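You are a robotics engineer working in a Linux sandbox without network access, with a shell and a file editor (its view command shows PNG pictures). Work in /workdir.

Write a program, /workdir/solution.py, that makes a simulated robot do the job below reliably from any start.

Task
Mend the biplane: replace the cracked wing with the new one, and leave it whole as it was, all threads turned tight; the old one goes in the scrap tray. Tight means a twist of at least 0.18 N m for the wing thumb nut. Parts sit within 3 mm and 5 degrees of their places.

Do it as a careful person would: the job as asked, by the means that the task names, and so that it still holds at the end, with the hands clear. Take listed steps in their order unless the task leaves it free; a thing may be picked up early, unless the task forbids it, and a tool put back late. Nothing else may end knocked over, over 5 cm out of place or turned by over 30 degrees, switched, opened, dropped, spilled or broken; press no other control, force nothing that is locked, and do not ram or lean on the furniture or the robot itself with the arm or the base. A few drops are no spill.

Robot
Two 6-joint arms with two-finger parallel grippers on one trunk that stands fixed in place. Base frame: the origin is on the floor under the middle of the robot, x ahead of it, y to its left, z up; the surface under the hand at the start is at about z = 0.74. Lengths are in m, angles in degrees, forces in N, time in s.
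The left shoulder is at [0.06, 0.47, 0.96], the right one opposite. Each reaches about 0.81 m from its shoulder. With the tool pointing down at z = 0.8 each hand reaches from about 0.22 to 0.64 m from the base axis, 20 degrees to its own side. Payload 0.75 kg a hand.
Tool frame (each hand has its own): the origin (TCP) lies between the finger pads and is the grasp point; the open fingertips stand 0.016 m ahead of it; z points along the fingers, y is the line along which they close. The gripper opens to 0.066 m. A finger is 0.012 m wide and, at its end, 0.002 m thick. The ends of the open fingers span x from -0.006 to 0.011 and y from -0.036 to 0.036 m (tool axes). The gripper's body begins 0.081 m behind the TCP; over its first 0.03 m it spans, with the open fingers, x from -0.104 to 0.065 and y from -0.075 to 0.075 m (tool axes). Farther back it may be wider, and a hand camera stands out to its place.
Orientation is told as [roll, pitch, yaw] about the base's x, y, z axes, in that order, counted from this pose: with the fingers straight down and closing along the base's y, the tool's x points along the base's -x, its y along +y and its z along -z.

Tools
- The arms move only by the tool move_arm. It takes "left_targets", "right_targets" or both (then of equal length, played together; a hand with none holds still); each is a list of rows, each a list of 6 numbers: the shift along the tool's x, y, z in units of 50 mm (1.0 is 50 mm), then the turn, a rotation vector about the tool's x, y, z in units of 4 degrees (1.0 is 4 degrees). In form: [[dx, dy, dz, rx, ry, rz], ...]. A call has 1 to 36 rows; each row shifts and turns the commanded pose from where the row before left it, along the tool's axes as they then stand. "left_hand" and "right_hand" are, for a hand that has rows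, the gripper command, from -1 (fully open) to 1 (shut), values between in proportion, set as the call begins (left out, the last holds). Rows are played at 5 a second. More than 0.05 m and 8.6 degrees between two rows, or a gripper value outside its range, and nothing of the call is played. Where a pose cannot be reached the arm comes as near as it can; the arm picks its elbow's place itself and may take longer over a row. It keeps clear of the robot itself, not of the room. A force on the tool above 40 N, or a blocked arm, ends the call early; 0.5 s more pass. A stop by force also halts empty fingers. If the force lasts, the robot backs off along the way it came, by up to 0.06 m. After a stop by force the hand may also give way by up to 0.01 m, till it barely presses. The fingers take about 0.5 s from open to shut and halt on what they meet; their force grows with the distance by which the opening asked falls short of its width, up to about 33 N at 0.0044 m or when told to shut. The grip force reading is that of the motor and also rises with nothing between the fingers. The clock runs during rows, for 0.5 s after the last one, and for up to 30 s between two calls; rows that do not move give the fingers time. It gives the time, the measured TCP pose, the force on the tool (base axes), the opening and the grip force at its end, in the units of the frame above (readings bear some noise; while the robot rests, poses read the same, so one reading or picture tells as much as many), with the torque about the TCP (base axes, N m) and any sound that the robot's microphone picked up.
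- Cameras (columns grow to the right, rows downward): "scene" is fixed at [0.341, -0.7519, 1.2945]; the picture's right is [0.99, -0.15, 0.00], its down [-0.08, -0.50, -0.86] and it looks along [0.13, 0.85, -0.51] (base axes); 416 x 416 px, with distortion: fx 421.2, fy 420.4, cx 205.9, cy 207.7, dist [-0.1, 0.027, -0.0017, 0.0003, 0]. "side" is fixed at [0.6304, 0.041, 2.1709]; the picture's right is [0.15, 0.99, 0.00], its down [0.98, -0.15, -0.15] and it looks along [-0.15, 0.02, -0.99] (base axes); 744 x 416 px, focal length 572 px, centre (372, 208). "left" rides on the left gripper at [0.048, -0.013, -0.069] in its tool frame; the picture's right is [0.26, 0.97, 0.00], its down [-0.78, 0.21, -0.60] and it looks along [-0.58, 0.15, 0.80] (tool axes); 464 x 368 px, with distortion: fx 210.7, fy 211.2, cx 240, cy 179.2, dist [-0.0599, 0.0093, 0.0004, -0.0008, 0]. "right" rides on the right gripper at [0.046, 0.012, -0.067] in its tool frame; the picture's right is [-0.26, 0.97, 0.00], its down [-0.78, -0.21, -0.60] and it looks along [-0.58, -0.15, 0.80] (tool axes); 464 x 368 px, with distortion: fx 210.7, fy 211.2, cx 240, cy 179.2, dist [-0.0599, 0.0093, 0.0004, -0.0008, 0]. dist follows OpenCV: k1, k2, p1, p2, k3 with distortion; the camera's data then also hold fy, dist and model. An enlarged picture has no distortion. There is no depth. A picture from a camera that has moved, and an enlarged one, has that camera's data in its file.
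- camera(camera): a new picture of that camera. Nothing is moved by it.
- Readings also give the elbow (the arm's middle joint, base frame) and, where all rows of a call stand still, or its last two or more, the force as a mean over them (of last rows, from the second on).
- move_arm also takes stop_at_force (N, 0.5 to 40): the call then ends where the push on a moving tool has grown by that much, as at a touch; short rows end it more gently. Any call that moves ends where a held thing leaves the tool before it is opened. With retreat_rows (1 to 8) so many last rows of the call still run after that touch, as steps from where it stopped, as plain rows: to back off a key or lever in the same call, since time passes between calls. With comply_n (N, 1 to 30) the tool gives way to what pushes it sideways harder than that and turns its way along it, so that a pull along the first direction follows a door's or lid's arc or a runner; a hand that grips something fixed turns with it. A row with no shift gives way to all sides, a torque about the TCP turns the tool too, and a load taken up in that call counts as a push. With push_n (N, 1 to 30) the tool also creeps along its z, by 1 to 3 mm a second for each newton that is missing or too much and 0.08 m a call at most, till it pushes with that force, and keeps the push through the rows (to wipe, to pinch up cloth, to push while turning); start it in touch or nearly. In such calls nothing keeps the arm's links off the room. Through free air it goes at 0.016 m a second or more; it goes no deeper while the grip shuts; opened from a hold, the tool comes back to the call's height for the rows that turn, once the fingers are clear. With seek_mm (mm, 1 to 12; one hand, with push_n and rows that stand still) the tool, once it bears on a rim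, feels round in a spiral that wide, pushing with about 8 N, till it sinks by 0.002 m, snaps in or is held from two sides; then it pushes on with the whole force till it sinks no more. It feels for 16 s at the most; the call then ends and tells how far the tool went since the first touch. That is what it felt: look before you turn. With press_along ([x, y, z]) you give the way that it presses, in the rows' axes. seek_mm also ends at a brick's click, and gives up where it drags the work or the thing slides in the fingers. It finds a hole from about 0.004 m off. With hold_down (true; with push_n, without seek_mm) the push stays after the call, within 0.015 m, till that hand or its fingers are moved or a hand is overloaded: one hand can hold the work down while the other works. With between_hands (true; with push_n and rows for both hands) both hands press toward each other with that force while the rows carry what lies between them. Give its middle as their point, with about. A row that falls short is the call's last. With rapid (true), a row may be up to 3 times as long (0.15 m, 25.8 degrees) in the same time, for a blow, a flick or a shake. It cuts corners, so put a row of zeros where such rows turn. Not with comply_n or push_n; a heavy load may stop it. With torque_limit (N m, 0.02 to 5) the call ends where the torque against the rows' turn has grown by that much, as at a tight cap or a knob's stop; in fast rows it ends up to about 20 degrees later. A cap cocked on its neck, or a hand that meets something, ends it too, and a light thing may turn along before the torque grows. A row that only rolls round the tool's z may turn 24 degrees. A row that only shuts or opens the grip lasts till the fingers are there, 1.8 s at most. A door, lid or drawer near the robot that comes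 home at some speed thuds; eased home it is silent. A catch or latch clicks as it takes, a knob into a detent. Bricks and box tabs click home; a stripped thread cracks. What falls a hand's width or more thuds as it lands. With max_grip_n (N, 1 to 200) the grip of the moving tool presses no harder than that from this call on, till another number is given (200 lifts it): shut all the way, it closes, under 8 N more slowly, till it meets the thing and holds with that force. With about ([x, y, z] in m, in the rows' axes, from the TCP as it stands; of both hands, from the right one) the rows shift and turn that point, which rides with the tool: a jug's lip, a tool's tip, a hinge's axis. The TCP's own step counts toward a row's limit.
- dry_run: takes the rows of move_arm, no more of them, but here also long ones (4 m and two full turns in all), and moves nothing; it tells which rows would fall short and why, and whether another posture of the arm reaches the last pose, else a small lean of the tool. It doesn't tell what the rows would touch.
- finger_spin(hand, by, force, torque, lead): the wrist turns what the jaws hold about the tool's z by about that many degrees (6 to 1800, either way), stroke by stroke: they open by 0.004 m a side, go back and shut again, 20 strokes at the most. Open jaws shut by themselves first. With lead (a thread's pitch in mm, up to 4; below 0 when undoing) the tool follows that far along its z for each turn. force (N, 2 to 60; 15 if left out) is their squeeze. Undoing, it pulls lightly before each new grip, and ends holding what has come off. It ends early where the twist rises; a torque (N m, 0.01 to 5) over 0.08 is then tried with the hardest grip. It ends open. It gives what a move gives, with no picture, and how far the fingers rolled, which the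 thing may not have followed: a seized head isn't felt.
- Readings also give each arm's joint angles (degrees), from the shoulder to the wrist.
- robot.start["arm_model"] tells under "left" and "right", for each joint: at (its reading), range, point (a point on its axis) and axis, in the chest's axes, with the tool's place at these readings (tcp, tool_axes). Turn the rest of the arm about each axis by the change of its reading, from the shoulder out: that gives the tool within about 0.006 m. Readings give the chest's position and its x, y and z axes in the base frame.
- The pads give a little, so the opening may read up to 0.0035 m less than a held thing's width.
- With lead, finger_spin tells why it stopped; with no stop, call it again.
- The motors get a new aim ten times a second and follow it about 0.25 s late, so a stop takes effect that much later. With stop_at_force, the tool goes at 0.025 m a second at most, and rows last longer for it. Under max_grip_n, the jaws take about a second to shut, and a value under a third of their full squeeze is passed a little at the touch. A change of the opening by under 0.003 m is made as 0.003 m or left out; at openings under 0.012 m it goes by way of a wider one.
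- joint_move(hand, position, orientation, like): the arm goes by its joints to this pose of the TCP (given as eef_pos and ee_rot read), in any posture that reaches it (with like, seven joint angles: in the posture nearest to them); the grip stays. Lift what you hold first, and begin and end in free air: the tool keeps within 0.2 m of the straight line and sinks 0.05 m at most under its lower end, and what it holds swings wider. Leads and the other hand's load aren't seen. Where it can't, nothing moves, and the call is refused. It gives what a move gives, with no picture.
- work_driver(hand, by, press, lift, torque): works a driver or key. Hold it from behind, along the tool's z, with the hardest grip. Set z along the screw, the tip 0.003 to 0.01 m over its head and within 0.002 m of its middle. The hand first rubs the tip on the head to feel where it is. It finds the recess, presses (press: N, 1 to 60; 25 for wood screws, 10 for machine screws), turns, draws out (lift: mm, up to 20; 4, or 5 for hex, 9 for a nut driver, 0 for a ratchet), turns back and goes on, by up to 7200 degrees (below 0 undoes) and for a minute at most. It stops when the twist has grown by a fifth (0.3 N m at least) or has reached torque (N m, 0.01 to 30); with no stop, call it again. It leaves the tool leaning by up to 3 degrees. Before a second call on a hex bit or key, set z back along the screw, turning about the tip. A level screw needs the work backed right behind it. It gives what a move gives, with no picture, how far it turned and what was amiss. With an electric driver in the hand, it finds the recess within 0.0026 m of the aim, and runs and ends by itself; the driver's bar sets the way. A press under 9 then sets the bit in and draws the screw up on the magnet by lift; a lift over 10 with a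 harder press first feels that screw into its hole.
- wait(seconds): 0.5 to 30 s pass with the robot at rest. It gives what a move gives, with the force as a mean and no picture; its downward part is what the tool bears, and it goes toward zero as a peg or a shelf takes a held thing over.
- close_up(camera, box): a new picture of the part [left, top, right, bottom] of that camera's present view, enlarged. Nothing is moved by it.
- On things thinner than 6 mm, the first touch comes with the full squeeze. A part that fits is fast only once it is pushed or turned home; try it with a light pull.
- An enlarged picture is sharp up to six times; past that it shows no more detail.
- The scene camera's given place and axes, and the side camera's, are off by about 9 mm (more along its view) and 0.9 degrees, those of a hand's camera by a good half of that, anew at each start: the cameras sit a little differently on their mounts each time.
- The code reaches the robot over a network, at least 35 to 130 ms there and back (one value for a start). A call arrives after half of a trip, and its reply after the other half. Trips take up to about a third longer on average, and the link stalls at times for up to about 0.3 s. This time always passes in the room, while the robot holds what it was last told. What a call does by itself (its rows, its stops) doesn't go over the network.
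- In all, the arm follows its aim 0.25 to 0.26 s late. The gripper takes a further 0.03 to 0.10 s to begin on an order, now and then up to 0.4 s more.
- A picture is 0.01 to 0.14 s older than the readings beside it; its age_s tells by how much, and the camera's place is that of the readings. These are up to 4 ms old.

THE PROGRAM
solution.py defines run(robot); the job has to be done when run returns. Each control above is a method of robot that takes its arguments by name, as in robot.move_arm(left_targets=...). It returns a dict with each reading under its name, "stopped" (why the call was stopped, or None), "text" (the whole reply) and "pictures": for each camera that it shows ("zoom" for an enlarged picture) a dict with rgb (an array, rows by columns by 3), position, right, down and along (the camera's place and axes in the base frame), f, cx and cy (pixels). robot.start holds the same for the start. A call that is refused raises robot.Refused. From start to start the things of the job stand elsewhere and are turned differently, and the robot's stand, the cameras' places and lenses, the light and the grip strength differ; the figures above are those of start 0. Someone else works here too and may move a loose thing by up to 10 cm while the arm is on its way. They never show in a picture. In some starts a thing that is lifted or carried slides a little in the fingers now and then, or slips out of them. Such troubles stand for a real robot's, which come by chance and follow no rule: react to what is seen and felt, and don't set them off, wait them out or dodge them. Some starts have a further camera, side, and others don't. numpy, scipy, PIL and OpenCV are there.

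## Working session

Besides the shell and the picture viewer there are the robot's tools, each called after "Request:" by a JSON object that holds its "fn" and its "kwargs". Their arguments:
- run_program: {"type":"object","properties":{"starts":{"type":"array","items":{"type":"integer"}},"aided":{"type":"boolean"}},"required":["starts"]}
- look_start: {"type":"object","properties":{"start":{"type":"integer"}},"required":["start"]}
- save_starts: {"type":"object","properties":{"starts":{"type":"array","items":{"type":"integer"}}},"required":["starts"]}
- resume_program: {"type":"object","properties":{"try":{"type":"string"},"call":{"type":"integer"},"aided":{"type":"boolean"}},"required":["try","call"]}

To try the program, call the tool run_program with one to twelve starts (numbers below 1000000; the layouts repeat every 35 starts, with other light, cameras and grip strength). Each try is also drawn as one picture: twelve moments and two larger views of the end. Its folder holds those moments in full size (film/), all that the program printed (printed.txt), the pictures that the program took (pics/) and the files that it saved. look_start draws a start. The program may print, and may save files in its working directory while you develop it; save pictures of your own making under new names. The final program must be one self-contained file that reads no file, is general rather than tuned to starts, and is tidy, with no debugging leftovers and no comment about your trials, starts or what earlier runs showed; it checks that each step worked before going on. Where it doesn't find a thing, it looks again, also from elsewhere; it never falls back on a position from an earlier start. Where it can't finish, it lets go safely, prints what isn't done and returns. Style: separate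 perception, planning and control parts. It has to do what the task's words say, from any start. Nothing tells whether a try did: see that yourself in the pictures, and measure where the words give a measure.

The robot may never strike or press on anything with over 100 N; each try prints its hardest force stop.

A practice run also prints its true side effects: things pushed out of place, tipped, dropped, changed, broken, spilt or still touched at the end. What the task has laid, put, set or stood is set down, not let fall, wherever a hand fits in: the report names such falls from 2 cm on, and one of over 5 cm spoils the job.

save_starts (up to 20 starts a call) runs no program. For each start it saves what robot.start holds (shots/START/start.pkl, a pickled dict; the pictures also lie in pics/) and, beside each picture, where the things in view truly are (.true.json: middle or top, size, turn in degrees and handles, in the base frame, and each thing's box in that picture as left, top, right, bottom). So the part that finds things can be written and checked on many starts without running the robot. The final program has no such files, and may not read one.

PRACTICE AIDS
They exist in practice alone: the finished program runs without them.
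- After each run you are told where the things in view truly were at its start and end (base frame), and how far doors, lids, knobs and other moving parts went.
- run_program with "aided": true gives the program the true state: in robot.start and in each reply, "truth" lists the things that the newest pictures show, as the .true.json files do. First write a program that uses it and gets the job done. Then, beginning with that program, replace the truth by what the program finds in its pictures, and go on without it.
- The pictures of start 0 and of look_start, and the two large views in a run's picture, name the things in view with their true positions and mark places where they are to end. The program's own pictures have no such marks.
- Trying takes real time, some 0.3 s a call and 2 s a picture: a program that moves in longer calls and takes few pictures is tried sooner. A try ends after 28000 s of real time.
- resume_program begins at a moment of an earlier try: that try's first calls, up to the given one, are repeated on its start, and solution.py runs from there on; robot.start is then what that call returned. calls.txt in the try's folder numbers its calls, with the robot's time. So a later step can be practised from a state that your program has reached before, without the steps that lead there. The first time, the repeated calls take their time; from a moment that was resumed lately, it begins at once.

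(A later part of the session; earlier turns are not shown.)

```bash
cd /workdir; cat sum.sh key.sh; sh sum.sh 048 | cut -c1-200
```

```text
# usage: sh sum.sh RUNGLOB [extra grep -v pattern]
for x in runs/$1*; do echo "== $x"; grep -v -E " move | update | servo [0-9]| load |guess|facing|spot${2:+|$2}" $x/out.txt | grep -v -E '^ +(File|[~^]|[a-z])' | cut -c1-190; done
grep -E "#####|GUESS|FOUND|SETBACK|regrasp|polish|gripped|land|level\?|refine|faces|candidate|CUT|TEXT|Error|File|spot|=====$2" runs/$1*/out.txt | awk '!($2=="regrasp" && last=="regrasp"){print} {last=$2}' | cut -c1-190
== runs/048_start100
0 ===== 0 find the things t 0.0
24 no sight thumb nut 19 0.17
24 no sight thumb nut 11 0.0
24 no sight new wing 178 0.51
24 no sight thumb nut 32 0.34
26 ===== 1 bring the plane within reach t 56.8
30 no sight thumb nut 27 0.34
32 no sight thumb nut 27 0.34
34 no sight thumb nut 43 0.45
46 no sight thumb nut 34 0.41
46 ===== 2 take off the thumb nut t 92.8
55 stroke -19 0.8591 -0.063 [-2.9, 4.3, 11.5] 0.8673
57 stroke -304 0.8599 -0.077 [-3.0, 4.0, 6.8] 0.8679
67 stroke -323 0.8608 -0.056 [-4.9, 6.2, 3.3] 0.8697
81 stroke -324 0.8617 -0.07 [-1.5, 1.8, 5.0] 0.8696
85 no sight thumb nut 41 0.48
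88 stroke -323 0.8626 -0.031 [1.9, -3.0, 6.7] 0.8696
95 stroke -323 0.8635 -0.027 [-0.2, 0.7, 5.3] 0.8705
107 servo FAILED 8 2 [0.53 0.37 2.12] [-0.03 -0.1  -0.1 ]
110 stroke -323 0.8644 -0.058 [-1.0, 2.4, 4.0] 0.8701
126 stroke -323 0.865 -0.054 [-1.6, 1.2, 5.7] 0.8726
134 stroke -324 0.865 -0.016 [-1.4, 0.9, 4.9] 0.8668
137 rise of upper wing 201 0.2647343358347376
146 ===== 3 take off the upper wing t 245.1
172 ===== 4 take off the cabin t 280.1
199 ===== 5 put the cracked wing in the scrap tray t 312.7
202 no sight cracked wing 50 0.5
211 servo FAILED 6 0 [-1.73  1.14 -1.26] [ 0.72  0.41 -0.09]
228 handover 162 0.92 [ 0.04  2.01  0.72 -1.7   0.    0.43]
230 handover 175 0.83 [-0.04 -0.52  0.67  0.86 -0.84  0.01]
242 no sight scrap tray 47 0.5
253 ===== 6 put on the new wing t 399.1
267 servo FAILED 6 4 [0.39 1.08 0.91] [-0.01  0.09 -0.11]
271 CUT stopped in row 6 (left hand): the held thing left the tool; the commanded pose is now the measured one
271 SETBACK the new wing slipped out of the fingers [565.89 218.25 921.94]
275 no sight thumb nut 52 0.48
279 refine new wing [0.94 0.33 0.99 1.  ] [15.63 -2.79 -1.09  0.68]
279 GUESS new wing centre [589. 241. 755.] yaw -122 tilt 7 match 0.9 truth [None, None, None]
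279 level? new wing 3 [588.76 240.44 761.62] 760.8 11.5 on stud False
280 regrasp 497 1 -10.7 width 0.046 at [-28.86   0.    -4.23] lean 29
284 polish [ 2.   -1.14  0.19  3.3   3.5  -0.66] 0.92 gap 42.7
284 SETBACK the left hand does not reach [0.6  0.25 0.79]
295 refine new wing [ 0.53 -0.11  0.9   1.  ] [14.73 -0.21 -2.9  -2.07]
295 GUESS new wing centre [587. 238. 759.] yaw 59 tilt 23 match 0.55 truth [None, None, None]
302 candidate [588.91 239.37 751.01] 0.9
310 candidate [603.61 243.97 743.63] 0.66
318 candidate [584.61 239.54 755.07] 0.31
318 candidate [553.71 203.34 778.44] 0.36
325 refine new wing [0.69 0.05 1.   0.99] [20.94 -3.01 -2.68 -2.54]
325 GUESS new wing centre [589. 242. 757.] yaw -121 tilt 13 match 0.56 truth [None, None, None]
325 level? new wing 2 [589.36 239.82 760.27] 762.4 9.3 on stud False
325 SETBACK the new wing lies where the hands cannot get at it
334 refine new wing [1.02 0.38 0.99 1.  ] [ 8.46 -2.84  1.7   1.7 ]
334 GUESS new wing centre [587. 241. 751.] yaw 59 tilt 0 match 0.51 truth [None, None, None]
341 candidate [587.96 243.63 761.54] 0.91
349 candidate [607.49 244.15 741.69] 0.66
357 candidate [598.43 248.62 743.94] 0.3
357 candidate [557.3  206.77 780.23] 0.37
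364 refine new wing [0.61 0.06 1.   0.97] [ 0.32 -2.44 -2.58 -2.55]
364 GUESS new wing centre [589. 242. 760.] yaw -119 tilt 26 match 0.72 truth [None, None, None]
364 SETBACK the new wing lies where the hands cannot get at it
373 refine new wing [-0.92  0.08  0.    0.  ] [191.74   0.9   -2.61  -2.61]
373 GUESS new wing centre [680. 442. 763.] yaw 66 tilt 90 match 0.0 truth [None, None, None]
380 candidate [589.76 241.56 757.13] 0.91
388 candidate [606.56 241.64 743.87] 0.59
396 candidate [585.25 233.32 755.9 ] 0.38
396 SETBACK the new wing is nowhere to be seen [0. 0. 0.]
402 refine new wing [0.95 0.34 1.   1.  ] [15.53 -1.5   0.06 -0.85]
402 GUESS new wing centre [591. 241. 756.] yaw -123 tilt 7 match 0.92 truth [None, None, None]
402 level? new wing 3 [590.11 240.9  761.64] 761.6 10.9 on stud False
403 regrasp 548 1 -4.4 width 0.046 at [-0.63  0.   -4.36] lean 18
407 polish [ 0.92 -0.21 -2.18  0.6  -1.14  1.55] 0.93 gap 42.7
410 polish [ 0.42 -1.07  2.11  6.78  8.7  -1.15] 0.94 gap 42.7
410 SETBACK the left hand does not reach [0.59 0.24 0.77]
421 refine new wing [-0.41  0.88  0.95  1.  ] [15.53 17.76 -1.84 -2.07]
421 GUESS new wing centre [567. 218. 790.] yaw 60 tilt 87 match 0.5 truth [None, None, None]
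428 candidate [589.21 237.66 756.09] 0.92
436 candidate [591.66 233.11 752.8 ] 0.68
444 candidate [590.18 234.41 751.79] 0.39
444 SETBACK the new wing is nowhere to be seen [0. 0. 0.]
== runs/048_start101
0 ===== 0 find the things t 0.0
24 no sight new wing 21 0.62
24 no sight thumb nut 13 0.03
24 no sight thumb nut 18 0.3
24 no sight thumb nut 0 0.0
24 no sight biplane 21 0.0
28 ===== 1 bring the plane within reach t 54.6
32 no sight thumb nut 10 0.11
32 ===== 2 take off the thumb nut t 68.4
41 stroke -20 0.8591 0.011 [-0.4, -0.4, 10.3] 0.8663
43 stroke -303 0.8599 -0.089 [0.8, -0.4, 6.5] 0.8668
47 no sight thumb nut 44 0.45
50 stroke -323 0.8608 -0.061 [-0.2, -0.8, 4.8] 0.8679
54 no sight thumb nut 38 0.45
57 stroke -323 0.8617 -0.062 [0.8, 0.2, 5.8] 0.8689
61 no sight thumb nut 43 0.45
64 stroke -323 0.8626 0.014 [1.0, -0.1, 4.5] 0.8699
68 no sight thumb nut 35 0.38
71 stroke -323 0.8635 0.035 [0.7, -0.6, 7.1] 0.8712
75 no sight thumb nut 38 0.45
78 stroke -323 0.8644 -0.054 [0.7, -0.5, 4.8] 0.8723
82 no sight thumb nut 39 0.48
87 stroke -324 0.865 -0.078 [-0.9, 0.7, 6.2] 0.8719
91 no sight thumb nut 35 0.41
95 stroke -323 0.865 -0.059 [-2.5, 1.7, 4.4] 0.867
98 rise of upper wing 106 -1.0161170836623379
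107 ===== 3 take off the upper wing t 196.9
128 ===== 4 take off the cabin t 223.2
152 ===== 5 put the cracked wing in the scrap tray t 252.7
176 handover 172 0.91 [ 2.71 -3.66  2.12 -0.14 -0.06  0.09]
178 handover 180 0.82 [-0.23  0.16 -0.3  -0.02 -0.03  0.  ]
190 no sight scrap tray 45 0.5
201 ===== 6 put on the new wing t 324.5
229 lined up 1 [-0.05  0.13 -0.07] [ 0.02  0.38 -0.2 ]
231 dip new wing 4.3 off [-0.24  0.25] pivot 0.4 [2.1, -0.5, 3.1]
233 seat new wing 0.9 [2.7, -3.0, 5.9]
236 rise of new wing 176 0.6685242423172255
236 ===== 7 put on the cabin t 369.9
242 no sight cabin 0 0.0
242 SETBACK the cabin is not where it was last seen [378.68 566.38 776.  ]
245 no sight biplane 81 0.43
245 no sight cracked wing 73 0.48
248 no sight upper wing 80 0.54
252 refine cabin [1.07 0.72 0.51 0.69 1.   0.65] [ 1.01  0.51 10.82 -3.07 -0.19 -1.35]
252 GUESS cabin centre [345. 498. 758.] yaw -67 tilt 0 match 1.05 truth [None, None, None]
252 level? cabin 3 [343.47 494.   773.76] 773.8 0.6 on stud False
252 FOUND cabin [343.47 494.   776.  ] 117 0 truth [None, None, None, None]
278 lined up 1 [ 0.29 -0.19  0.02] [ 0.14  0.78 -0.46]
280 dip cabin 5.7 off [ 1.62 -1.02] pivot 0.1 [-1.2, 1.1, 2.0]
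282 seat cabin 0.2 [1.8, 0.4, 4.3]
285 rise of cabin 93 0.3467043671263603
285 ===== 8 put on the upper wing t 441.7
306 lined up 1 [-0.25  0.15 -0.48] [ 0.1   0.32 -0.38]
308 dip upper wing 4.6 off [ 0.34 -0.41] pivot 0.1 [-1.1, 0.7, 2.4]
310 seat upper wing 0.5 [1.0, -0.4, 3.0]
313 rise of upper wing 170 0.6839207643908329
313 ===== 9 put on and tighten the thumb nut t 477.0
329 no sight biplane 30 0.12
334 lined up 1 [-0.31 -0.    0.03] [0.32 0.55 0.16]
336 dip thumb nut 4.2 off [ 0.46 -0.85] pivot 0.7 [-5.5, 4.8, 4.9]
338 stroke 83 0.8648 0.073 [0.7, -0.6, 6.7] 0.8692
342 no sight biplane 46 0.32
342 no sight thumb nut 30 0.37
346 stroke 323 0.8639 0.021 [0.8, -1.1, 7.7] 0.8714
350 no sight thumb nut 23 0.19
353 stroke 323 0.863 0.041 [2.0, -1.0, 7.8] 0.8703
357 no sight biplane 50 0.42
357 no sight thumb nut 42 0.33
360 stroke 324 0.8621 0.031 [0.6, -1.2, 9.5] 0.8693
364 no sight thumb nut 36 0.37
367 stroke 323 0.8612 -0.005 [0.6, -1.1, 6.3] 0.8684
376 stroke 322 0.8603 -0.001 [1.1, -0.9, 7.2] 0.8681
384 stroke 323 0.8594 0.035 [-0.6, -0.2, 6.3] 0.867
391 CUT stopped in row 31 (left hand): the torque grew by the amount asked; the commanded pose is now the measured one
391 stroke 149 0.859 -0.113 [2.6, -0.7, 3.3] 0.8668
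404 draw up 8.5 0.328 [0.17 0.17 0.29 0.17 0.23 0.26 0.29 0.39 0.31 0.2  0.25 0.3 ] [0.4, -0.4, 8.2] 32.5 0.0266 0.865
416 draw up 8.5 0.34 [0.18 0.35 0.32 0.35] [-3.7, 2.2, 7.2] 33.5 0.0264 0.8649
419 ===== 10 put the plane back in its place t 636.3
422 no sight thumb nut 11 0.12
== runs/048_start102
0 ===== 0 find the things t 0.0
23 no sight new wing 30 0.0
23 no sight thumb nut 25 0.34
23 no sight biplane 56 0.0
23 no sight thumb nut 14 0.1
23 no sight thumb nut 11 0.0
27 ===== 1 bring the plane within reach t 55.9
31 no sight thumb nut 13 0.15
33 no sight thumb nut 13 0.22
35 no sight thumb nut 13 0.14
43 no sight thumb nut 10 0.15
43 ===== 2 take off the thumb nut t 82.8
58 stroke -19 0.8591 -0.086 [6.5, -5.7, 15.2] 0.867
60 stroke -304 0.8599 -0.029 [4.0, -3.3, 9.7] 0.8675
69 stroke -323 0.8608 -0.032 [0.0, 0.1, 8.5] 0.8687
76 stroke -323 0.8617 -0.066 [0.9, -0.4, 6.9] 0.8697
83 stroke -323 0.8626 -0.076 [1.4, -2.0, 7.0] 0.8706
92 stroke -324 0.8635 -0.032 [-4.5, 4.3, 5.4] 0.872
99 stroke -323 0.8644 -0.042 [-1.3, 2.4, 7.0] 0.8725
106 stroke -324 0.865 -0.044 [1.5, -1.3, 7.8] 0.8728
114 stroke -324 0.865 -0.054 [-3.1, 4.9, 4.7] 0.868
117 rise of upper wing 110 -0.4998938891964677
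126 ===== 3 take off the upper wing t 213.9
147 ===== 4 take off the cabin t 250.0
170 ===== 5 put the cracked wing in the scrap tray t 280.1
173 no sight cracked wing 42 0.0
193 handover 152 0.88 [-4.39  2.72 -2.98 -1.49 -0.64 -0.26]
195 handover 168 0.79 [ 0.21 -1.12 -1.3   0.67 -0.09 -0.27]
218 ===== 6 put on the new wing t 354.0
242 lined up 1 [-0.15  0.45  0.14] [ 0.37  0.39 -0.28]
244 dip new wing 4.2 off [ 0.53 -0.15] pivot 0.2 [-1.5, 1.3, 2.5]
246 seat new wing 0.0 [1.0, -1.4, 1.2]
249 rise of new wing 192 0.0346923838651092
249 ===== 7 put on the cabin t 396.8
264 no sight new wing 36 0.0
270 lined up 1 [-0.28 -0.39  0.07] [ 0.04  0.06 -0.11]
272 dip cabin 5.7 off [ 0.02 -1.07] pivot 0.3 [-3.0, 3.1, 2.5]
274 seat cabin 0.1 [-1.8, 2.3, 2.5]
277 rise of cabin 93 0.1266425414371275
277 ===== 8 put on the upper wing t 431.2
300 lined up 1 [ 0.12 -0.26  0.13] [ 0.38  0.43 -0.05]
302 dip upper wing 3.8 off [ 0.77 -0.21] pivot 0.6 [-1.4, 2.1, 1.9]
304 seat upper wing 0.0 [0.3, -0.1, -0.1]
307 rise of upper wing 186 0.007076888119295077
307 ===== 9 put on and tighten the thumb nut t 469.7
337 lined up 1 [ 0.19  0.19 -0.3 ] [0.06 0.43 0.21]
339 dip thumb nut 5.0 off [ 0.33 -0.46] pivot 0.4 [-8.2, 8.8, -0.5]
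341 stroke 236 0.8643 0.012 [1.1, -0.9, 7.5] 0.8678
349 stroke 324 0.8634 0.051 [-3.2, 2.7, 5.9] 0.8704
363 stroke 323 0.8625 0.021 [-0.8, 0.2, 6.5] 0.872
373 stroke 324 0.8616 0.021 [3.4, -3.8, 6.5] 0.8689
377 no sight thumb nut 45 0.52
380 stroke 323 0.8608 0.025 [3.4, -3.8, 7.2] 0.8693
392 PRESS 10.5 5.791677868461454 [1.9, -0.5, 6.3]
394 stroke 324 0.8599 0.038 [0.3, 0.0, 9.1] 0.8675
403 CUT stopped in row 29 (left hand): the torque grew by the amount asked; the commanded pose is now the measured one
403 stroke 322 0.859 0.005 [4.0, -3.6, 2.8] 0.8676
407 no sight thumb nut 19 0.22
421 draw up 8.5 0.31 [0.23 0.28 0.33 0.32 0.25 0.27 0.22 0.27 0.26 0.27 0.21 0.22] [3.9, -3.4, 9.8] 32.4 0.0266 0.866
425 no sight thumb nut 45 0.52
440 draw up 8.5 0.315 [0.24 0.26 0.3  0.24 0.23 0.2  0.25 0.25 0.36 0.31 0.28 0.29] [2.5, -2.0, 9.1] 33.2 0.0267 0.8635
443 ===== 10 put the plane back in its place t 663.5
446 no sight thumb nut 12 0.14
== runs/048_start103
0 ===== 0 find the things t 0.0
24 no sight upper wing 36 0.0
24 no sight upper wing 92 0.0
24 no sight thumb nut 24 0.34
24 no sight biplane 25 0.0
24 no sight thumb nut 15 0.07
24 no sight thumb nut 11 0.0
28 ===== 1 bring the plane within reach t 56.9
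32 no sight thumb nut 10 0.0
32 ===== 2 take off the thumb nut t 70.4
44 stroke -20 0.8591 -0.042 [5.7, -5.6, 14.2] 0.866
46 stroke -304 0.8599 0.009 [3.3, -2.9, 9.6] 0.8666
53 stroke -323 0.8608 0.008 [0.8, -0.9, 7.5] 0.8678
60 stroke -323 0.8617 0.008 [4.7, -4.0, 8.9] 0.8683
70 stroke -323 0.8626 0.019 [6.8, -8.2, 9.3] 0.8705
82 stroke -323 0.8635 -0.062 [0.7, 0.2, 6.9] 0.8719
89 stroke -323 0.8644 -0.012 [4.8, -5.9, 9.0] 0.8737
97 stroke -323 0.865 -0.049 [-1.9, 1.8, 3.9] 0.8747
110 stroke -324 0.865 -0.001 [3.9, -3.1, 6.7] 0.8671
113 rise of upper wing 135 -0.14166459598263792
122 ===== 3 take off the upper wing t 210.4
144 ===== 4 take off the cabin t 243.5
167 ===== 5 put the cracked wing in the scrap tray t 270.3
170 no sight cracked wing 43 0.0
190 handover 141 0.9 [ 0.16 -0.06 -2.74 -2.03 -0.69 -0.14]
192 handover 154 0.88 [-1.01  0.21  0.82  0.49 -0.77  0.01]
204 no sight scrap tray 42 0.5
215 ===== 6 put on the new wing t 348.4
241 lined up 1 [ 0.27 -0.05  0.87] [0.3  0.33 0.05]
243 dip new wing 2.1 off [ 0.38 -0.37] pivot 8.4 [2.9, -3.0, 2.6]
245 dip new wing 2.9 off [ 0.58 -0.21] pivot 8.4 [-2.6, 3.6, 1.7]
247 dip new wing 3.4 off [ 0.68 -0.24] pivot 8.4 [-3.4, 5.1, 1.0]
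249 seat new wing -0.3 [1.0, -0.9, -0.6]
252 rise of new wing 187 -0.09212879583608835
252 ===== 7 put on the cabin t 399.3
266 no sight new wing 39 0.0
275 lined up 1 [ 0.26 -0.12  0.31] [0.14 0.21 0.02]
277 dip cabin 3.0 off [ 0.21 -0.68] pivot 0.4 [-6.6, 7.6, 0.3]
279 seat cabin 0.9 [-4.4, 3.7, -1.7]
282 rise of cabin 89 0.3123564577490745
282 ===== 8 put on the upper wing t 438.4
313 lined up 1 [ 0.19 -0.11  0.02] [ 0.43  0.38 -0.03]
315 dip upper wing 1.6 off [-0.47  0.18] pivot 0.7 [0.7, -0.2, 2.7]
317 dip upper wing 4.3 off [0.4  0.06] pivot 0.8 [-4.1, 4.8, 1.5]
319 seat upper wing -0.0 [2.1, -3.4, 1.4]
322 rise of upper wing 185 0.27847971529848525
322 ===== 9 put on and tighten the thumb nut t 485.6
328 no sight thumb nut 0 0.0
328 SETBACK the thumb nut is not where it was last seen [388.38 423.3  753.  ]
331 no sight cracked wing 53 0.07
338 faces [0.84 0.51]
338 refine thumb nut [1.08 0.74 0.85 0.97 1.  ] [ 0.32  2.91 -2.59  0.53 -0.76]
338 GUESS thumb nut centre [462. 376. 746.] yaw -2 tilt 0 match 1.04 truth [None, None, None]
338 level? thumb nut 3 [461.95 377.26 755.  ] 755.0 0.2 on stud False
338 FOUND thumb nut [461.95 377.26 753.  ] -45 0 truth [None, None, None, None]
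356 no sight biplane 27 0.14
363 lined up 1 [-0.46  0.11  0.  ] [0.56 0.48 0.38]
365 dip thumb nut 2.2 off [-0.22  0.28] pivot 1.3 [-3.2, 4.3, 1.4]
367 dip thumb nut 2.4 off [-0.34  0.23] pivot 1.3 [-2.1, 2.6, 1.8]
369 stroke 96 0.8647 0.051 [-0.1, 0.4, 9.4] 0.8683
370 PRESS 0.0 -5.103686564780364 [4.4, -5.9, -2.9]
374 no sight biplane 40 0.0
379 stroke 323 0.8638 0.069 [4.9, -5.2, 12.2] 0.8711
386 stroke 323 0.8629 0.071 [1.9, -2.4, 8.9] 0.8696
393 stroke 323 0.862 0.038 [4.2, -5.6, 12.4] 0.8691
< truncated lines 296-646 >
...1 [ 0.32 -0.52 -0.28] [-0.07  0.02  0.01]
307 dip cabin 0.3 off [ 1.62 -0.17] pivot 0.5 [-12.5, 7.7, -0.3]
309 dip cabin 1.5 off [1.39 0.13] pivot 0.5 [-11.9, 7.2, -1.0]
311 dip cabin 2.6 off [1.16 0.16] pivot 0.5 [4.1, -2.8, 1.4]
313 seat cabin 3.3 [2.4, -1.6, 0.4]
315 seat cabin 0.0 [-4.5, 2.4, -1.6]
318 rise of cabin 94 0.38211659280318333
318 ===== 8 put on the upper wing t 476.8
339 lined up 1 [-0.4   0.07  0.11] [0.1  0.31 0.24]
341 dip upper wing 6.6 off [1.12 0.36] pivot 0.6 [-8.6, 4.6, 1.2]
343 seat upper wing 0.1 [2.7, -1.7, 3.1]
346 rise of upper wing 185 0.24251553115195446
346 ===== 9 put on and tighten the thumb nut t 511.6
370 lined up 1 [-0.22 -0.12 -0.06] [ 0.08  0.25 -0.12]
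372 dip thumb nut 2.1 off [0.79 0.2 ] pivot 0.6 [0.4, 0.9, 2.6]
374 dip thumb nut 3.0 off [0.73 0.12] pivot 0.6 [3.1, -1.8, 2.8]
375 PRESS 10.5 5.6112284433674535 [1.0, -0.2, 5.9]
377 stroke 169 0.8645 -0.011 [6.9, -4.2, 14.5] 0.8678
385 stroke 323 0.8636 -0.01 [5.7, -3.2, 11.8] 0.8698
395 stroke 324 0.8627 -0.007 [3.2, -1.3, 9.8] 0.8717
408 stroke 324 0.8618 0.025 [9.4, -5.3, 13.2] 0.8692
418 stroke 323 0.8609 0.059 [3.0, -1.5, 9.9] 0.8664
433 stroke 323 0.86 0.028 [9.4, -5.0, 11.5] 0.8667
441 stroke 324 0.8591 0.049 [11.2, -6.8, 10.4] 0.8658
448 CUT stopped in row 13 (left hand): the torque grew by the amount asked; the commanded pose is now the measured one
448 stroke 60 0.859 -0.155 [0.5, -1.2, 0.4] 0.8674
462 draw up 8.5 0.288 [0.17 0.2  0.27 0.18 0.13 0.27 0.25 0.26 0.24 0.34 0.28 0.25 0.32] [-3.5, 1.1, 6.5] 33.1 0.0267 0.8648
476 draw up 8.5 0.344 [0.24 0.2  0.27 0.26 0.35 0.37 0.31] [4.8, -4.0, 9.1] 33.0 0.0267 0.8647
479 ===== 10 put the plane back in its place t 707.0
482 no sight thumb nut 13 0.15
484 no sight thumb nut 13 0.11
486 no sight thumb nut 10 0.12
497 no sight thumb nut 10 0.11
== runs/048_start109
0 ===== 0 find the things t 0.0
23 no sight thumb nut 21 0.43
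23 no sight thumb nut 21 0.24
23 no sight thumb nut 15 0.14
27 ===== 1 bring the plane within reach t 53.3
31 no sight thumb nut 12 0.0
31 ===== 2 take off the thumb nut t 66.6
39 stroke -19 0.8591 -0.146 [-0.5, 0.0, 12.2] 0.8667
49 stroke -19 0.8591 -0.075 [1.0, -0.5, 11.9] 0.8662
51 stroke -304 0.8599 0.03 [0.4, 0.3, 6.3] 0.8667
60 stroke -323 0.8608 -0.026 [3.0, -3.2, 8.4] 0.8682
67 stroke -323 0.8617 -0.068 [-0.8, 1.0, 7.6] 0.8686
71 no sight thumb nut 48 0.52
74 stroke -323 0.8626 -0.04 [3.3, -2.9, 8.6] 0.8695
78 no sight thumb nut 47 0.45
81 stroke -323 0.8635 -0.02 [2.3, -3.0, 4.7] 0.8699
85 no sight thumb nut 45 0.48
88 stroke -323 0.8644 0.03 [-1.5, 0.2, 4.3] 0.8706
92 no sight thumb nut 45 0.48
96 stroke -323 0.865 0.009 [4.5, -4.6, 6.5] 0.8719
100 no sight thumb nut 45 0.45
104 stroke -324 0.865 -0.011 [0.0, -0.6, 5.7] 0.8663
107 rise of upper wing 161 -0.300324740822977
116 ===== 3 take off the upper wing t 199.4
137 ===== 4 take off the cabin t 227.4
162 ===== 5 put the cracked wing in the scrap tray t 256.4
165 no sight biplane 48 0.52
184 handover 174 0.89 [ 0.1   1.22 -2.02 -0.2   0.07 -0.39]
186 handover 187 0.89 [-0.4  -0.45  0.71  0.01 -0.18 -0.1 ]
198 no sight scrap tray 41 0.4
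209 ===== 6 put on the new wing t 325.5
233 lined up 1 [-0.09 -0.57 -0.06] [0.13 0.13 0.07]
235 dip new wing 5.3 off [ 0.2  -0.31] pivot 0.1 [-2.0, 2.1, 1.7]
237 seat new wing -0.8 [1.1, -1.5, 1.5]
240 rise of new wing 194 0.296320774872072
240 ===== 7 put on the cabin t 364.2
257 no sight new wing 36 0.4
273 servo FAILED 12 1 [ 0.8  -0.3   0.04] [-0.34 -0.15 -0.08]
276 lined up 2 [-0.04 -0.22 -0.88] [ 0.38  0.46 -0.09]
278 dip cabin 4.3 off [ 0.38 -1.03] pivot 0.6 [-4.8, 4.8, 0.2]
280 seat cabin 0.0 [2.4, -2.6, 1.7]
283 rise of cabin 93 0.3520506522135536
283 ===== 8 put on the upper wing t 408.5
299 no sight biplane 25 0.41
302 lined up 1 [ 0.14 -0.35 -0.08] [-0.01 -0.    0.  ]
304 dip upper wing 6.8 off [ 0.69 -0.74] pivot 0.4 [-4.0, 4.4, 1.4]
306 seat upper wing -0.6 [6.4, -5.2, 4.2]
309 rise of upper wing 181 0.010181937008857389
309 ===== 9 put on and tighten the thumb nut t 440.4
325 no sight biplane 27 0.14
327 no sight biplane 34 0.28
330 lined up 1 [-0.19 -0.32  0.07] [ 0.11  0.5  -0.25]
332 dip thumb nut 4.4 off [-0.2  -0.83] pivot 0.3 [-2.8, 4.1, 5.2]
334 stroke 100 0.8647 0.026 [-3.2, 3.1, 8.7] 0.8675
347 stroke 323 0.8638 -0.017 [3.5, -3.3, 6.6] 0.8725
354 stroke 323 0.8629 0.038 [2.0, -1.7, 7.4] 0.8717
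365 stroke 324 0.862 0.009 [-3.3, 2.1, 7.1] 0.8696
369 no sight biplane 30 0.0
372 stroke 323 0.8611 0.066 [1.3, -1.7, 5.5] 0.8687
376 no sight biplane 31 0.0
376 no sight thumb nut 50 0.52
379 stroke 323 0.8602 0.031 [1.5, -2.4, 6.8] 0.868
387 stroke 323 0.8593 0.071 [1.2, -0.9, 5.9] 0.8669
394 CUT stopped in row 27 (left hand): the torque grew by the amount asked; the commanded pose is now the measured one
394 stroke 130 0.859 -0.158 [-3.6, 4.2, 0.9] 0.8667
405 draw up 8.5 0.332 [0.16 0.17 0.21 0.28 0.26 0.19 0.25 0.33 0.3  0.37] [2.5, -3.3, 12.3] 33.4 0.0267 0.8655
417 draw up 8.5 0.345 [0.24 0.19 0.26 0.32 0.34 0.37] [-4.7, 3.3, 7.2] 33.1 0.0264 0.8642
420 ===== 10 put the plane back in its place t 609.6
423 no sight thumb nut 10 0.0
== runs/048_start98
0 ===== 0 find the things t 0.0
22 no sight thumb nut 7 0.0
22 no sight thumb nut 19 0.14
26 ===== 1 bring the plane within reach t 54.6
30 no sight thumb nut 11 0.1
30 ===== 2 take off the thumb nut t 68.8
32 no sight biplane 62 0.43
32 no sight thumb nut 38 0.52
34 no sight thumb nut 36 0.48
41 stroke -19 0.8591 -0.102 [6.4, -10.3, 12.8] 0.8661
43 stroke -304 0.8599 -0.063 [-2.8, 3.6, 3.6] 0.8669
54 stroke -324 0.8608 -0.039 [0.0, -0.5, 5.7] 0.8681
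61 stroke -323 0.8617 0.017 [-0.5, 0.0, 7.8] 0.8688
77 stroke -323 0.8626 0.01 [-6.7, 9.4, 1.7] 0.8718
89 servo FAILED 8 1 [-1.67 -0.84 -2.73] [0.06 0.27 0.19]
92 stroke -324 0.8635 -0.033 [-2.2, 2.4, 2.6] 0.8736
96 no sight biplane 49 0.35
96 no sight thumb nut 36 0.34
100 stroke -324 0.8644 -0.033 [0.2, -0.3, 6.5] 0.8719
104 no sight thumb nut 45 0.41
113 stroke -324 0.865 0.019 [2.9, -5.1, 7.5] 0.8736
117 no sight thumb nut 43 0.45
125 servo FAILED 8 2 [-2.55 -0.5  -1.46] [0.59 0.51 0.04]
128 stroke -323 0.865 -0.008 [-3.1, 2.3, 4.7] 0.8689
131 rise of upper wing 148 -0.3802000783680315
140 ===== 3 take off the upper wing t 231.6
161 ===== 4 take off the cabin t 264.6
191 ===== 5 put the cracked wing in the scrap tray t 300.4
194 no sight cracked wing 43 0.38
218 handover 149 0.92 [ 0.03 -2.09 -2.27 -2.16 -0.35 -0.65]
220 handover 165 0.95 [-0.29 -0.11  0.86  1.84 -0.26 -0.14]
243 ===== 6 put on the new wing t 381.7
265 lined up 1 [ 0.1  -0.25 -1.13] [-0.02  0.02 -0.06]
267 dip new wing 2.3 off [-0.07  0.14] pivot 0.4 [1.5, -1.8, 2.8]
269 dip new wing 4.7 off [ 0.09 -0.53] pivot 0.3 [-3.7, 4.5, 1.4]
271 seat new wing 0.1 [1.4, -2.3, 0.6]
274 rise of new wing 176 0.6197722438603392
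274 ===== 7 put on the cabin t 420.1
280 no sight cabin 0 0.0
280 SETBACK the cabin is not where it was last seen [234.76 161.68 776.  ]
286 no sight cracked wing 96 0.36
290 refine cabin [1.01 0.81 0.67 0.79 1.   0.74] [-0.88 -1.58  6.08 -3.02 -2.   -1.94]
290 GUESS cabin centre [335. 165. 758.] yaw -135 tilt 0 match 0.92 truth [None, None, None]
290 level? cabin 2 [335.61 164.5  773.59] 773.7 1.1 on stud False
291 regrasp 606 1 13.7 width 0.024 at [  0. -12. -26.] lean 0
295 polish [-0.01  0.27  0.    0.    0.    0.86] 1.0 gap 25.1
298 polish [0.65 0.34 0.   0.   0.   2.9 ] 1.08 gap 7.4
300 gripped 0.023 [ 0.5  -0.21  0.07 -0.05 -0.08  0.04]
302 landing 0 up [-0.  0.  1.] cost 0 lean 0
305 landed [-0.73  0.68  1.09  0.13 -0.01  0.12] [-4.4, -0.7, -0.6]
311 no sight new wing 138 0.38
311 no sight cracked wing 26 0.33
318 refine cabin [1.07 0.81 0.54 0.77 1.   0.75] [ 0.76  0.5  10.74 -2.53  0.6  -0.41]
318 GUESS cabin centre [588. 550. 758.] yaw -14 tilt 0 match 1.11 truth [None, None, None]
318 level? cabin 3 [587.74 550.39 778.83] 775.6 0.4 on stud False
318 FOUND cabin [587.74 550.39 776.  ] 165 0 truth [None, None, None, None]
331 no sight new wing 30 0.0
348 lined up 1 [-0.38 -0.08 -0.11] [ 0.22  0.08 -0.22]
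350 dip cabin 2.6 off [-0.01 -1.3 ] pivot 0.6 [-6.6, 8.5, -0.3]
352 dip cabin 2.5 off [-0.03 -1.16] pivot 0.7 [-1.8, 3.0, 2.7]
354 seat cabin 0.1 [5.7, -6.4, 0.6]
357 rise of cabin 89 0.3792946342909831
357 ===== 8 put on the upper wing t 562.9
388 lined up 1 [-0.22 -0.34  0.05] [ 0.6   0.1  -0.11]
390 dip upper wing 3.6 off [-0.36 -0.78] pivot 1.1 [-6.4, 9.7, -0.5]
392 seat upper wing 4.3 [-2.8, 2.2, -0.8]
394 seat upper wing 1.7 [-1.2, 1.0, 1.3]
396 SETBACK the upper wing may not sit on its seat [369.64  32.54 846.  ]
400 no sight new wing 164 0.32
400 no sight cracked wing 42 0.5
403 no sight new wing 107 0.48
405 no sight new wing 172 0.4
405 refine upper wing [0.44 0.48 0.94 1.   0.8 ] [20.47 75.71 62.29 -2.93  0.83]
405 GUESS upper wing centre [424.  13. 803.] yaw 67 tilt 71 match 0.46 truth [None, None, None]
408 no sight new wing 164 0.32
410 no sight new wing 88 0.15
412 no sight new wing 158 0.41
412 candidate [400.54  10.12 799.19] 0.44
412 candidate [430.29  42.83 826.77] 0.27
414 no sight new wing 163 0.38
417 no sight new wing 71 0.45
419 no sight new wing 172 0.4
419 refine upper wing [1.06 0.89 0.44 1.   0.88] [57.22 99.13 68.27 55.53 95.65]
419 GUESS upper wing centre [371.  27. 821.] yaw -146 tilt 0 match 0.51 truth [None, None, None]
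428 candidate [420.17   7.71 779.11] 0.52
430 no sight new wing 168 0.4
430 no sight scrap tray 40 0.5
433 no sight new wing 79 0.44
435 no sight new wing 172 0.4
435 refine upper wing [0.54 0.34 0.65 0.85 1.  ] [-2.27  0.51 -2.05  2.85  2.88]
435 GUESS upper wing centre [461. -20. 766.] yaw 34 tilt 89 match 0.67 truth [None, None, None]
435 candidate [383.58  11.33 829.05] 0.41
445 candidate [458.   109.4  757.25] 0.14
445 candidate [440.85  87.79 801.16] 0.17
445 candidate [681.86 136.81 753.68] 0.13
445 level? upper wing 3 [371.95  33.08 847.84] 846.2 1.0 on stud True
445 FOUND upper wing [369.63  31.11 846.  ] -146 0 truth [None, None, None, None]
445 ===== 9 put on and tighten the thumb nut t 740.6
477 servo FAILED 12 2 [ 0.7  -0.12  2.27] [-0.07  0.24  0.21]
483 lined up 2 [-0.    0.23 -0.09] [ 0.31  0.64 -0.4 ]
485 dip thumb nut 3.4 off [0.15 0.06] pivot 0.4 [1.4, -0.8, 2.5]
487 stroke 187 0.8645 0.013 [4.5, -6.9, 11.6] 0.8688
497 stroke 323 0.8636 0.012 [1.0, -0.8, 7.3] 0.8712
504 stroke 323 0.8627 0.045 [3.4, -6.4, 10.7] 0.8698
517 servo FAILED 9 3 [-0.9  -0.95 -2.52] [ 0.23  0.04 -0.19]
520 stroke 324 0.8618 0.062 [0.5, -0.2, 9.9] 0.8716
530 stroke 324 0.8609 0.035 [0.0, 0.8, 8.7] 0.8685
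537 stroke 323 0.86 -0.005 [-4.2, 6.4, 9.2] 0.8676
545 stroke 323 0.8591 0.04 [3.2, -2.4, 10.9] 0.8667
554 CUT stopped in row 11 (left hand): the torque grew by the amount asked; the commanded pose is now the measured one
554 stroke 50 0.859 -0.138 [1.3, -2.0, 1.4] 0.8677
562 draw up 8.5 0.341 [0.23 0.27 0.22 0.3  0.34 0.32 0.36] [3.2, -6.7, 11.6] 33.3 0.0266 0.8667
574 servo FAILED 8 3 [ 2.31 -0.34  1.41] [-0.66 -0.41 -0.06]
588 draw up 8.5 0.323 [0.18 0.2  0.23 0.31 0.32 0.26 0.26 0.23 0.32 0.34 0.31 0.26] [-2.1, 3.4, 4.0] 33.7 0.0269 0.8642
591 ===== 10 put the plane back in its place t 938.3
594 no sight thumb nut 6 0.0
== runs/048_start99
0 ===== 0 find the things t 0.0
23 no sight thumb nut 9 0.07
23 no sight thumb nut 18 0.14
23 no sight thumb nut 15 0.19
27 ===== 1 bring the plane within reach t 55.2
31 no sight thumb nut 16 0.03
31 ===== 2 take off the thumb nut t 69.4
33 no sight biplane 60 0.43
35 no sight biplane 51 0.35
42 stroke -20 0.8591 -0.065 [1.0, -0.8, 13.9] 0.867
44 stroke -304 0.8599 -0.029 [6.9, -5.7, 11.7] 0.8674
54 stroke -324 0.8608 -0.043 [-1.4, 0.5, 5.6] 0.8679
58 no sight biplane 40 0.0
61 stroke -323 0.8617 -0.049 [-6.0, 5.7, 2.6] 0.8689
65 no sight biplane 40 0.0
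70 stroke -323 0.8626 -0.009 [-4.1, 4.7, 1.9] 0.8695
74 no sight biplane 39 0.0
81 PRESS 6.0 1.4416709542295165 [5.1, -4.6, 3.5]
83 stroke -323 0.8635 -0.014 [0.3, -1.0, 6.9] 0.8695
87 no sight biplane 39 0.0
97 stroke -324 0.8644 -0.062 [-3.5, 2.0, 5.1] 0.8714
101 no sight biplane 32 0.0
106 stroke -323 0.865 -0.024 [0.3, -0.7, 6.6] 0.874
110 no sight biplane 34 0.0
114 PRESS 6.0 1.4210704509575551 [0.0, 0.1, 1.4]
116 stroke -323 0.865 -0.017 [-1.1, 1.2, 7.1] 0.8681
119 rise of upper wing 189 0.22374565741523078
128 ===== 3 take off the upper wing t 212.2
151 ===== 4 take off the cabin t 244.8
174 ===== 5 put the cracked wing in the scrap tray t 275.7
177 no sight cracked wing 39 0.25
197 handover 158 0.92 [-2.65 -0.57  1.36 -1.28  0.32  0.07]
199 handover 191 0.92 [ 0.08  0.27  0.46  0.73 -0.47 -0.03]
222 ===== 6 put on the new wing t 353.0
252 lined up 1 [-0.42  0.08 -0.03] [0.28 0.4  0.28]
254 dip new wing 4.5 off [-0.39 -0.63] pivot 4.5 [-4.8, 6.1, 0.5]
256 seat new wing 0.0 [-4.1, 4.3, 0.5]
259 rise of new wing 200 0.22536227114922092
259 ===== 7 put on the cabin t 398.3
265 no sight cabin 0 0.0
265 SETBACK the cabin is not where it was last seen [550.16 487.9  776.  ]
268 no sight cracked wing 24 0.09
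274 no sight upper wing 60 0.46
275 refine cabin [1.   0.67 0.64 0.62 1.   0.74] [-0.43 -2.8   2.23 -1.7  -2.95  0.35]
275 GUESS cabin centre [488. 559. 758.] yaw 69 tilt 0 match 0.9 truth [None, None, None]
275 level? cabin 2 [489.55 559.41 773.04] 773.2 0.7 on stud False
275 FOUND cabin [489.55 559.41 776.  ] -111 0 truth [None, None, None, None]
288 no sight new wing 47 0.46
290 no sight new wing 36 0.4
292 no sight new wing 34 0.0
300 no sight new wing 34 0.43
300 lined up 1 [-0.08  0.45  0.25] [-0.16  0.61 -0.24]
302 dip cabin 5.2 off [0.55 0.38] pivot 0.5 [-0.1, 1.3, 1.9]
304 seat cabin 0.4 [6.3, -5.9, 6.6]
307 rise of cabin 87 0.4906268350945986
307 ===== 8 put on the upper wing t 472.1
337 lined up 1 [-0.06  0.14  0.18] [0.62 0.11 0.04]
339 dip upper wing 4.8 off [0.33 0.03] pivot 0.6 [-3.9, 3.3, 0.0]
341 seat upper wing 0.3 [3.6, -3.8, 4.4]
344 rise of upper wing 180 0.24584714750497394
344 ===== 9 put on and tighten the thumb nut t 514.2
360 no sight biplane 27 0.43
374 servo FAILED 12 2 [-0.73  0.01 -0.44] [0.1  0.14 0.01]
375 lined up 1 [-0.37  0.38 -0.49] [ 0.55  0.55 -0.38]
377 dip thumb nut 4.4 off [ 0.47 -0.63] pivot 0.6 [-7.8, 6.5, -0.1]
379 stroke 90 0.8647 0.019 [2.3, -0.6, 8.4] 0.8696
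390 stroke 323 0.8639 0.03 [3.0, -1.4, 5.9] 0.872
401 stroke 323 0.863 -0.023 [5.5, -6.3, 11.0] 0.8697
408 stroke 323 0.8621 0.039 [-0.3, 0.9, 5.2] 0.8679
415 stroke 323 0.8612 -0.001 [-6.2, 5.1, 5.2] 0.8672
422 stroke 323 0.8603 0.015 [2.0, -2.5, 6.1] 0.8663
430 stroke 323 0.8594 0.015 [-4.7, 3.5, 3.2] 0.865
438 CUT stopped in row 30 (left hand): the torque grew by the amount asked; the commanded pose is now the measured one
438 stroke 144 0.859 -0.096 [-5.2, 3.5, -0.3] 0.8674
451 draw up 8.5 0.298 [0.22 0.17 0.23 0.2  0.18 0.25 0.3  0.31 0.29 0.26 0.23 0.27] [-4.2, 3.3, 6.6] 33.3 0.0266 0.8652
470 draw up 8.5 0.323 [0.3  0.3  0.33 0.26 0.23 0.32 0.33 0.31 0.33 0.27 0.26 0.26] [-1.6, -0.6, 7.8] 32.5 0.0265 0.8658
473 ===== 10 put the plane back in its place t 701.1
476 no sight thumb nut 8 0.04
```

View /workdir/runs/048_start100/film.png

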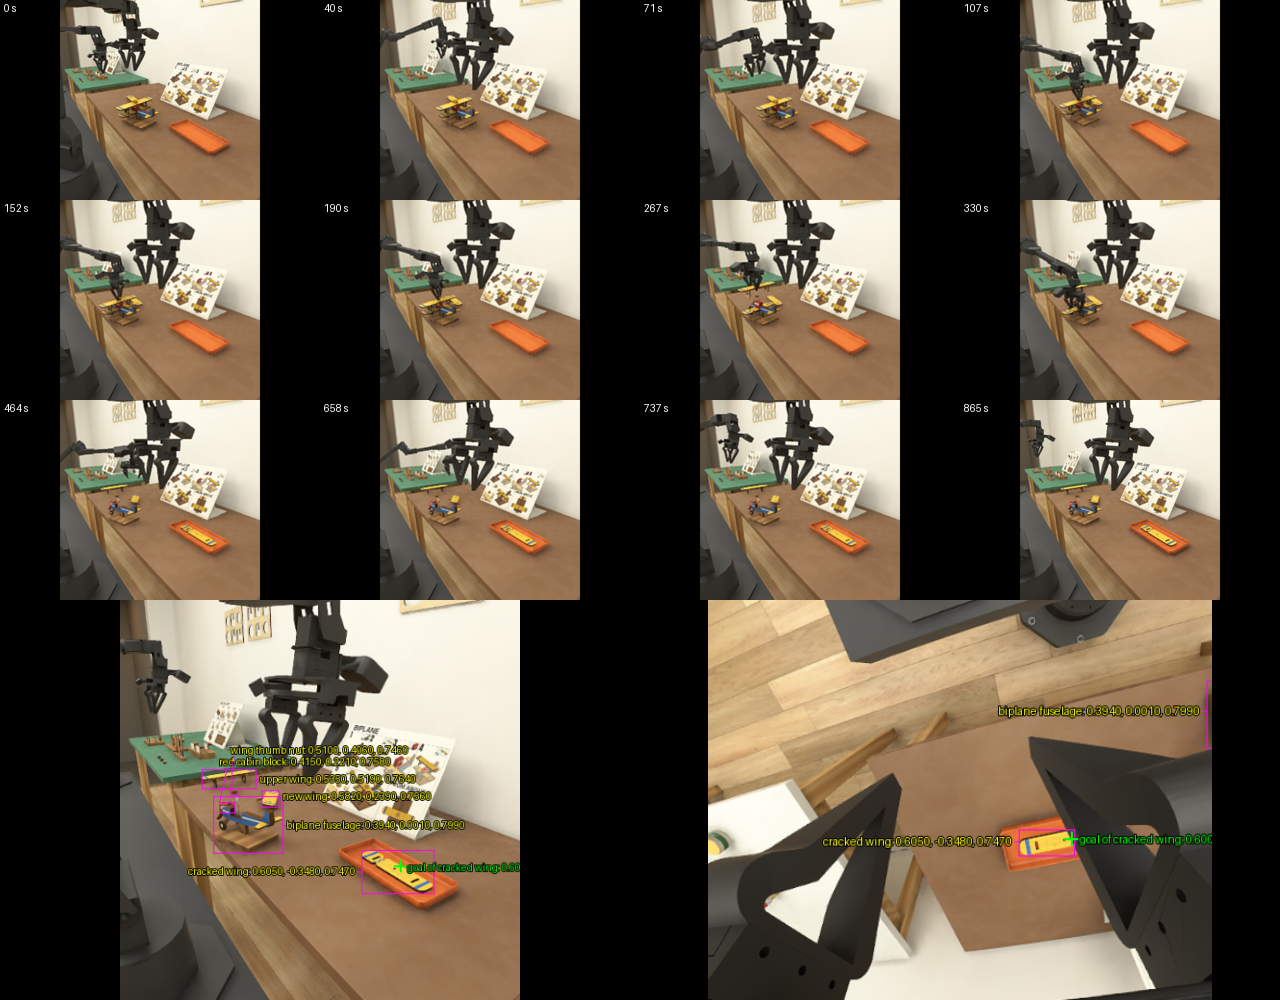

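```bash
cd /workdir; awk '$1>=253 && $1<=296 || $1>=364 && $1<=373' runs/048_start100/out.txt | grep -v " update " | cut -c1-150; grep -E "camera|close_up" runs/048_start100/calls.txt | awk '$1>=272 && $1<=296 || $1>=364 && $1<=373' | cut -c1-80
```

```text
253 ===== 6 put on the new wing t 399.1
254 move right [ 557.67 -357.87 1070.  ] [-3.   -0.52  0.56 -0.02 -0.2  -0.26] [-3.8, -0.6, -3.4]
255 move right [ 299.9 -469.8 1070. ] [ 0.08  1.57 -0.87 -0.03  1.04 -0.21] [1.0, -1.6, 1.6]
256 move left [569.03 245.87 930.  ] [-0.17 -0.38 -2.46  0.06  0.1   0.3 ] [-6.3, 1.9, -1.4]
257 move left [569.03 245.87 891.  ] [-0.02  0.33  0.03  0.19 -0.17  0.05] [4.7, -0.8, -0.1]
259 move left [569.12 245.85 796.  ] [-1.09  0.63  1.37 -0.11 -0.21 -0.26] [-2.4, 2.2, -0.9]
261 move left [569.2  245.88 771.  ] [ 0.54  1.    3.58  0.06 -0.14  0.1 ] [12.3, -4.8, -2.5]
262 move left [569.2  245.88 771.  ] [ 1.42  0.56  3.69 -0.04 -0.33  0.1 ] [5.4, -3.2, -2.4]
263 move left [569.2  245.88 771.  ] [ 2.31 -0.08  3.71 -0.05 -0.44  0.11] [14.6, -5.9, -3.0]
264 move left [569.2  245.88 771.  ] [ 1.31  0.46  0.27  0.06 -0.13  0.08] [2.1, -0.5, -0.9]
266 move left [569.2  245.88 771.  ] [-0.72  1.26 -1.33 -0.01  0.29 -0.05] [5.0, -1.3, -1.6]
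267 servo FAILED 6 4 [0.39 1.08 0.91] [-0.01  0.09 -0.11]
269 move left [568.5  244.93 790.31] [ 0.23 -0.17  1.4  -0.05  0.04 -0.27] [10.8, -4.4, -3.1]
270 load new wing 230 0.96 [-0.6  -0.03  0.12  0.33  0.04  0.21]
271 CUT stopped in row 6 (left hand): the held thing left the tool; the commanded pose is now the measured one
271 SETBACK the new wing slipped out of the fingers [565.89 218.25 921.94]
274 move left [607.33 305.53 930.  ] [ 0.42  0.58  0.74  0.11 -0.4   0.13] [5.5, -2.1, 1.3]
275 no sight thumb nut 52 0.48
276 move left [467.42 267.28 930.  ] [-0.76 -0.86  1.46 -0.15 -0.32  0.02] [6.4, -2.5, 1.2]
278 move left [521.21 132.58 930.  ] [-0.44 -0.24 -1.11  0.07 -0.27 -0.2 ] [-9.4, 5.6, -3.6]
279 refine new wing [0.94 0.33 0.99 1.  ] [15.63 -2.79 -1.09  0.68]
279 GUESS new wing centre [589. 241. 755.] yaw -122 tilt 7 match 0.9 truth [None, None, None]
279 level? new wing 3 [588.76 240.44 761.62] 760.8 11.5 on stud False
280 regrasp 497 1 -10.7 width 0.046 at [-28.86   0.    -4.23] lean 29
281 move left [589.02 234.34 930.  ] [-0.6  -0.01 -2.77  0.28  0.1  -0.12] [1.2, -1.2, 1.4]
282 move left [589.02 234.34 818.57] [ 1.59  2.72  1.94  0.04 -0.18 -0.14] [-8.9, 7.1, -1.5]
284 polish [ 2.   -1.14  0.19  3.3   3.5  -0.66] 0.92 gap 42.7
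284 SETBACK the left hand does not reach [0.6  0.25 0.79]
285 move left [579.21 214.06 852.16] [-0.3  -0.83  2.8  -0.22  0.01 -0.21] [-8.6, 5.6, -2.0]
286 move left [570.54 219.3  930.  ] [ 0.81 -0.98  2.76  0.13 -0.09 -0.18] [0.3, -0.2, -0.8]
287 move left [615.99 332.76 930.  ] [-0.77  0.73  0.54 -0.14  0.05 -0.08] [-10.5, 2.3, -2.6]
290 move left [487.98 284.63 930.  ] [-1.48 -1.48  1.38 -0.23 -0.15  0.08] [8.6, -3.2, 1.1]
293 move left [540.37 158.31 930.  ] [ 0.32 -0.29 -3.49  0.16  0.2   0.16] [-13.6, 7.6, -3.3]
295 refine new wing [ 0.53 -0.11  0.9   1.  ] [14.73 -0.21 -2.9  -2.07]
295 GUESS new wing centre [587. 238. 759.] yaw 59 tilt 23 match 0.55 truth [None, None, None]
296 move left [ 489.94  191.27 1070.  ] [-1.34 -0.44  0.12 -0.14 -0.22 -0.13] [-7.8, 4.2, -6.6]
364 refine new wing [0.61 0.06 1.   0.97] [ 0.32 -2.44 -2.58 -2.55]
364 GUESS new wing centre [589. 242. 760.] yaw -119 tilt 26 match 0.72 truth [None, None, None]
364 SETBACK the new wing lies where the hands cannot get at it
365 move left [615.48 334.09 930.  ] [ 0.77 -0.26 -5.32  0.1   0.54 -0.18] [-11.4, 2.7, -2.1]
368 move left [487.55 285.75 930.  ] [ 0.29  2.12  1.27  0.09  0.   -0.04] [5.0, -2.2, 1.4]
371 move left [540.19 159.52 930.  ] [-0.82 -0.5  -3.22  0.16  0.29 -0.04] [-14.4, 8.8, -3.8]
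373 refine new wing [-0.92  0.08  0.    0.  ] [191.74   0.9   -2.61  -2.61]
373 GUESS new wing centre [680. 442. 763.] yaw 66 tilt 90 match 0.0 truth [None, None, None]
275 435.1 s camera
277 439.5 s camera
279 443.9 s camera
283 458.6 s camera
288 470.6 s camera
289 471.0 s close_up
291 475.1 s camera
292 475.3 s close_up
294 479.6 s camera
295 479.9 s close_up
364 666.5 s camera
366 698.0 s camera
367 698.2 s close_up
369 702.3 s camera
370 702.6 s close_up
372 706.9 s camera
373 707.1 s close_up
```

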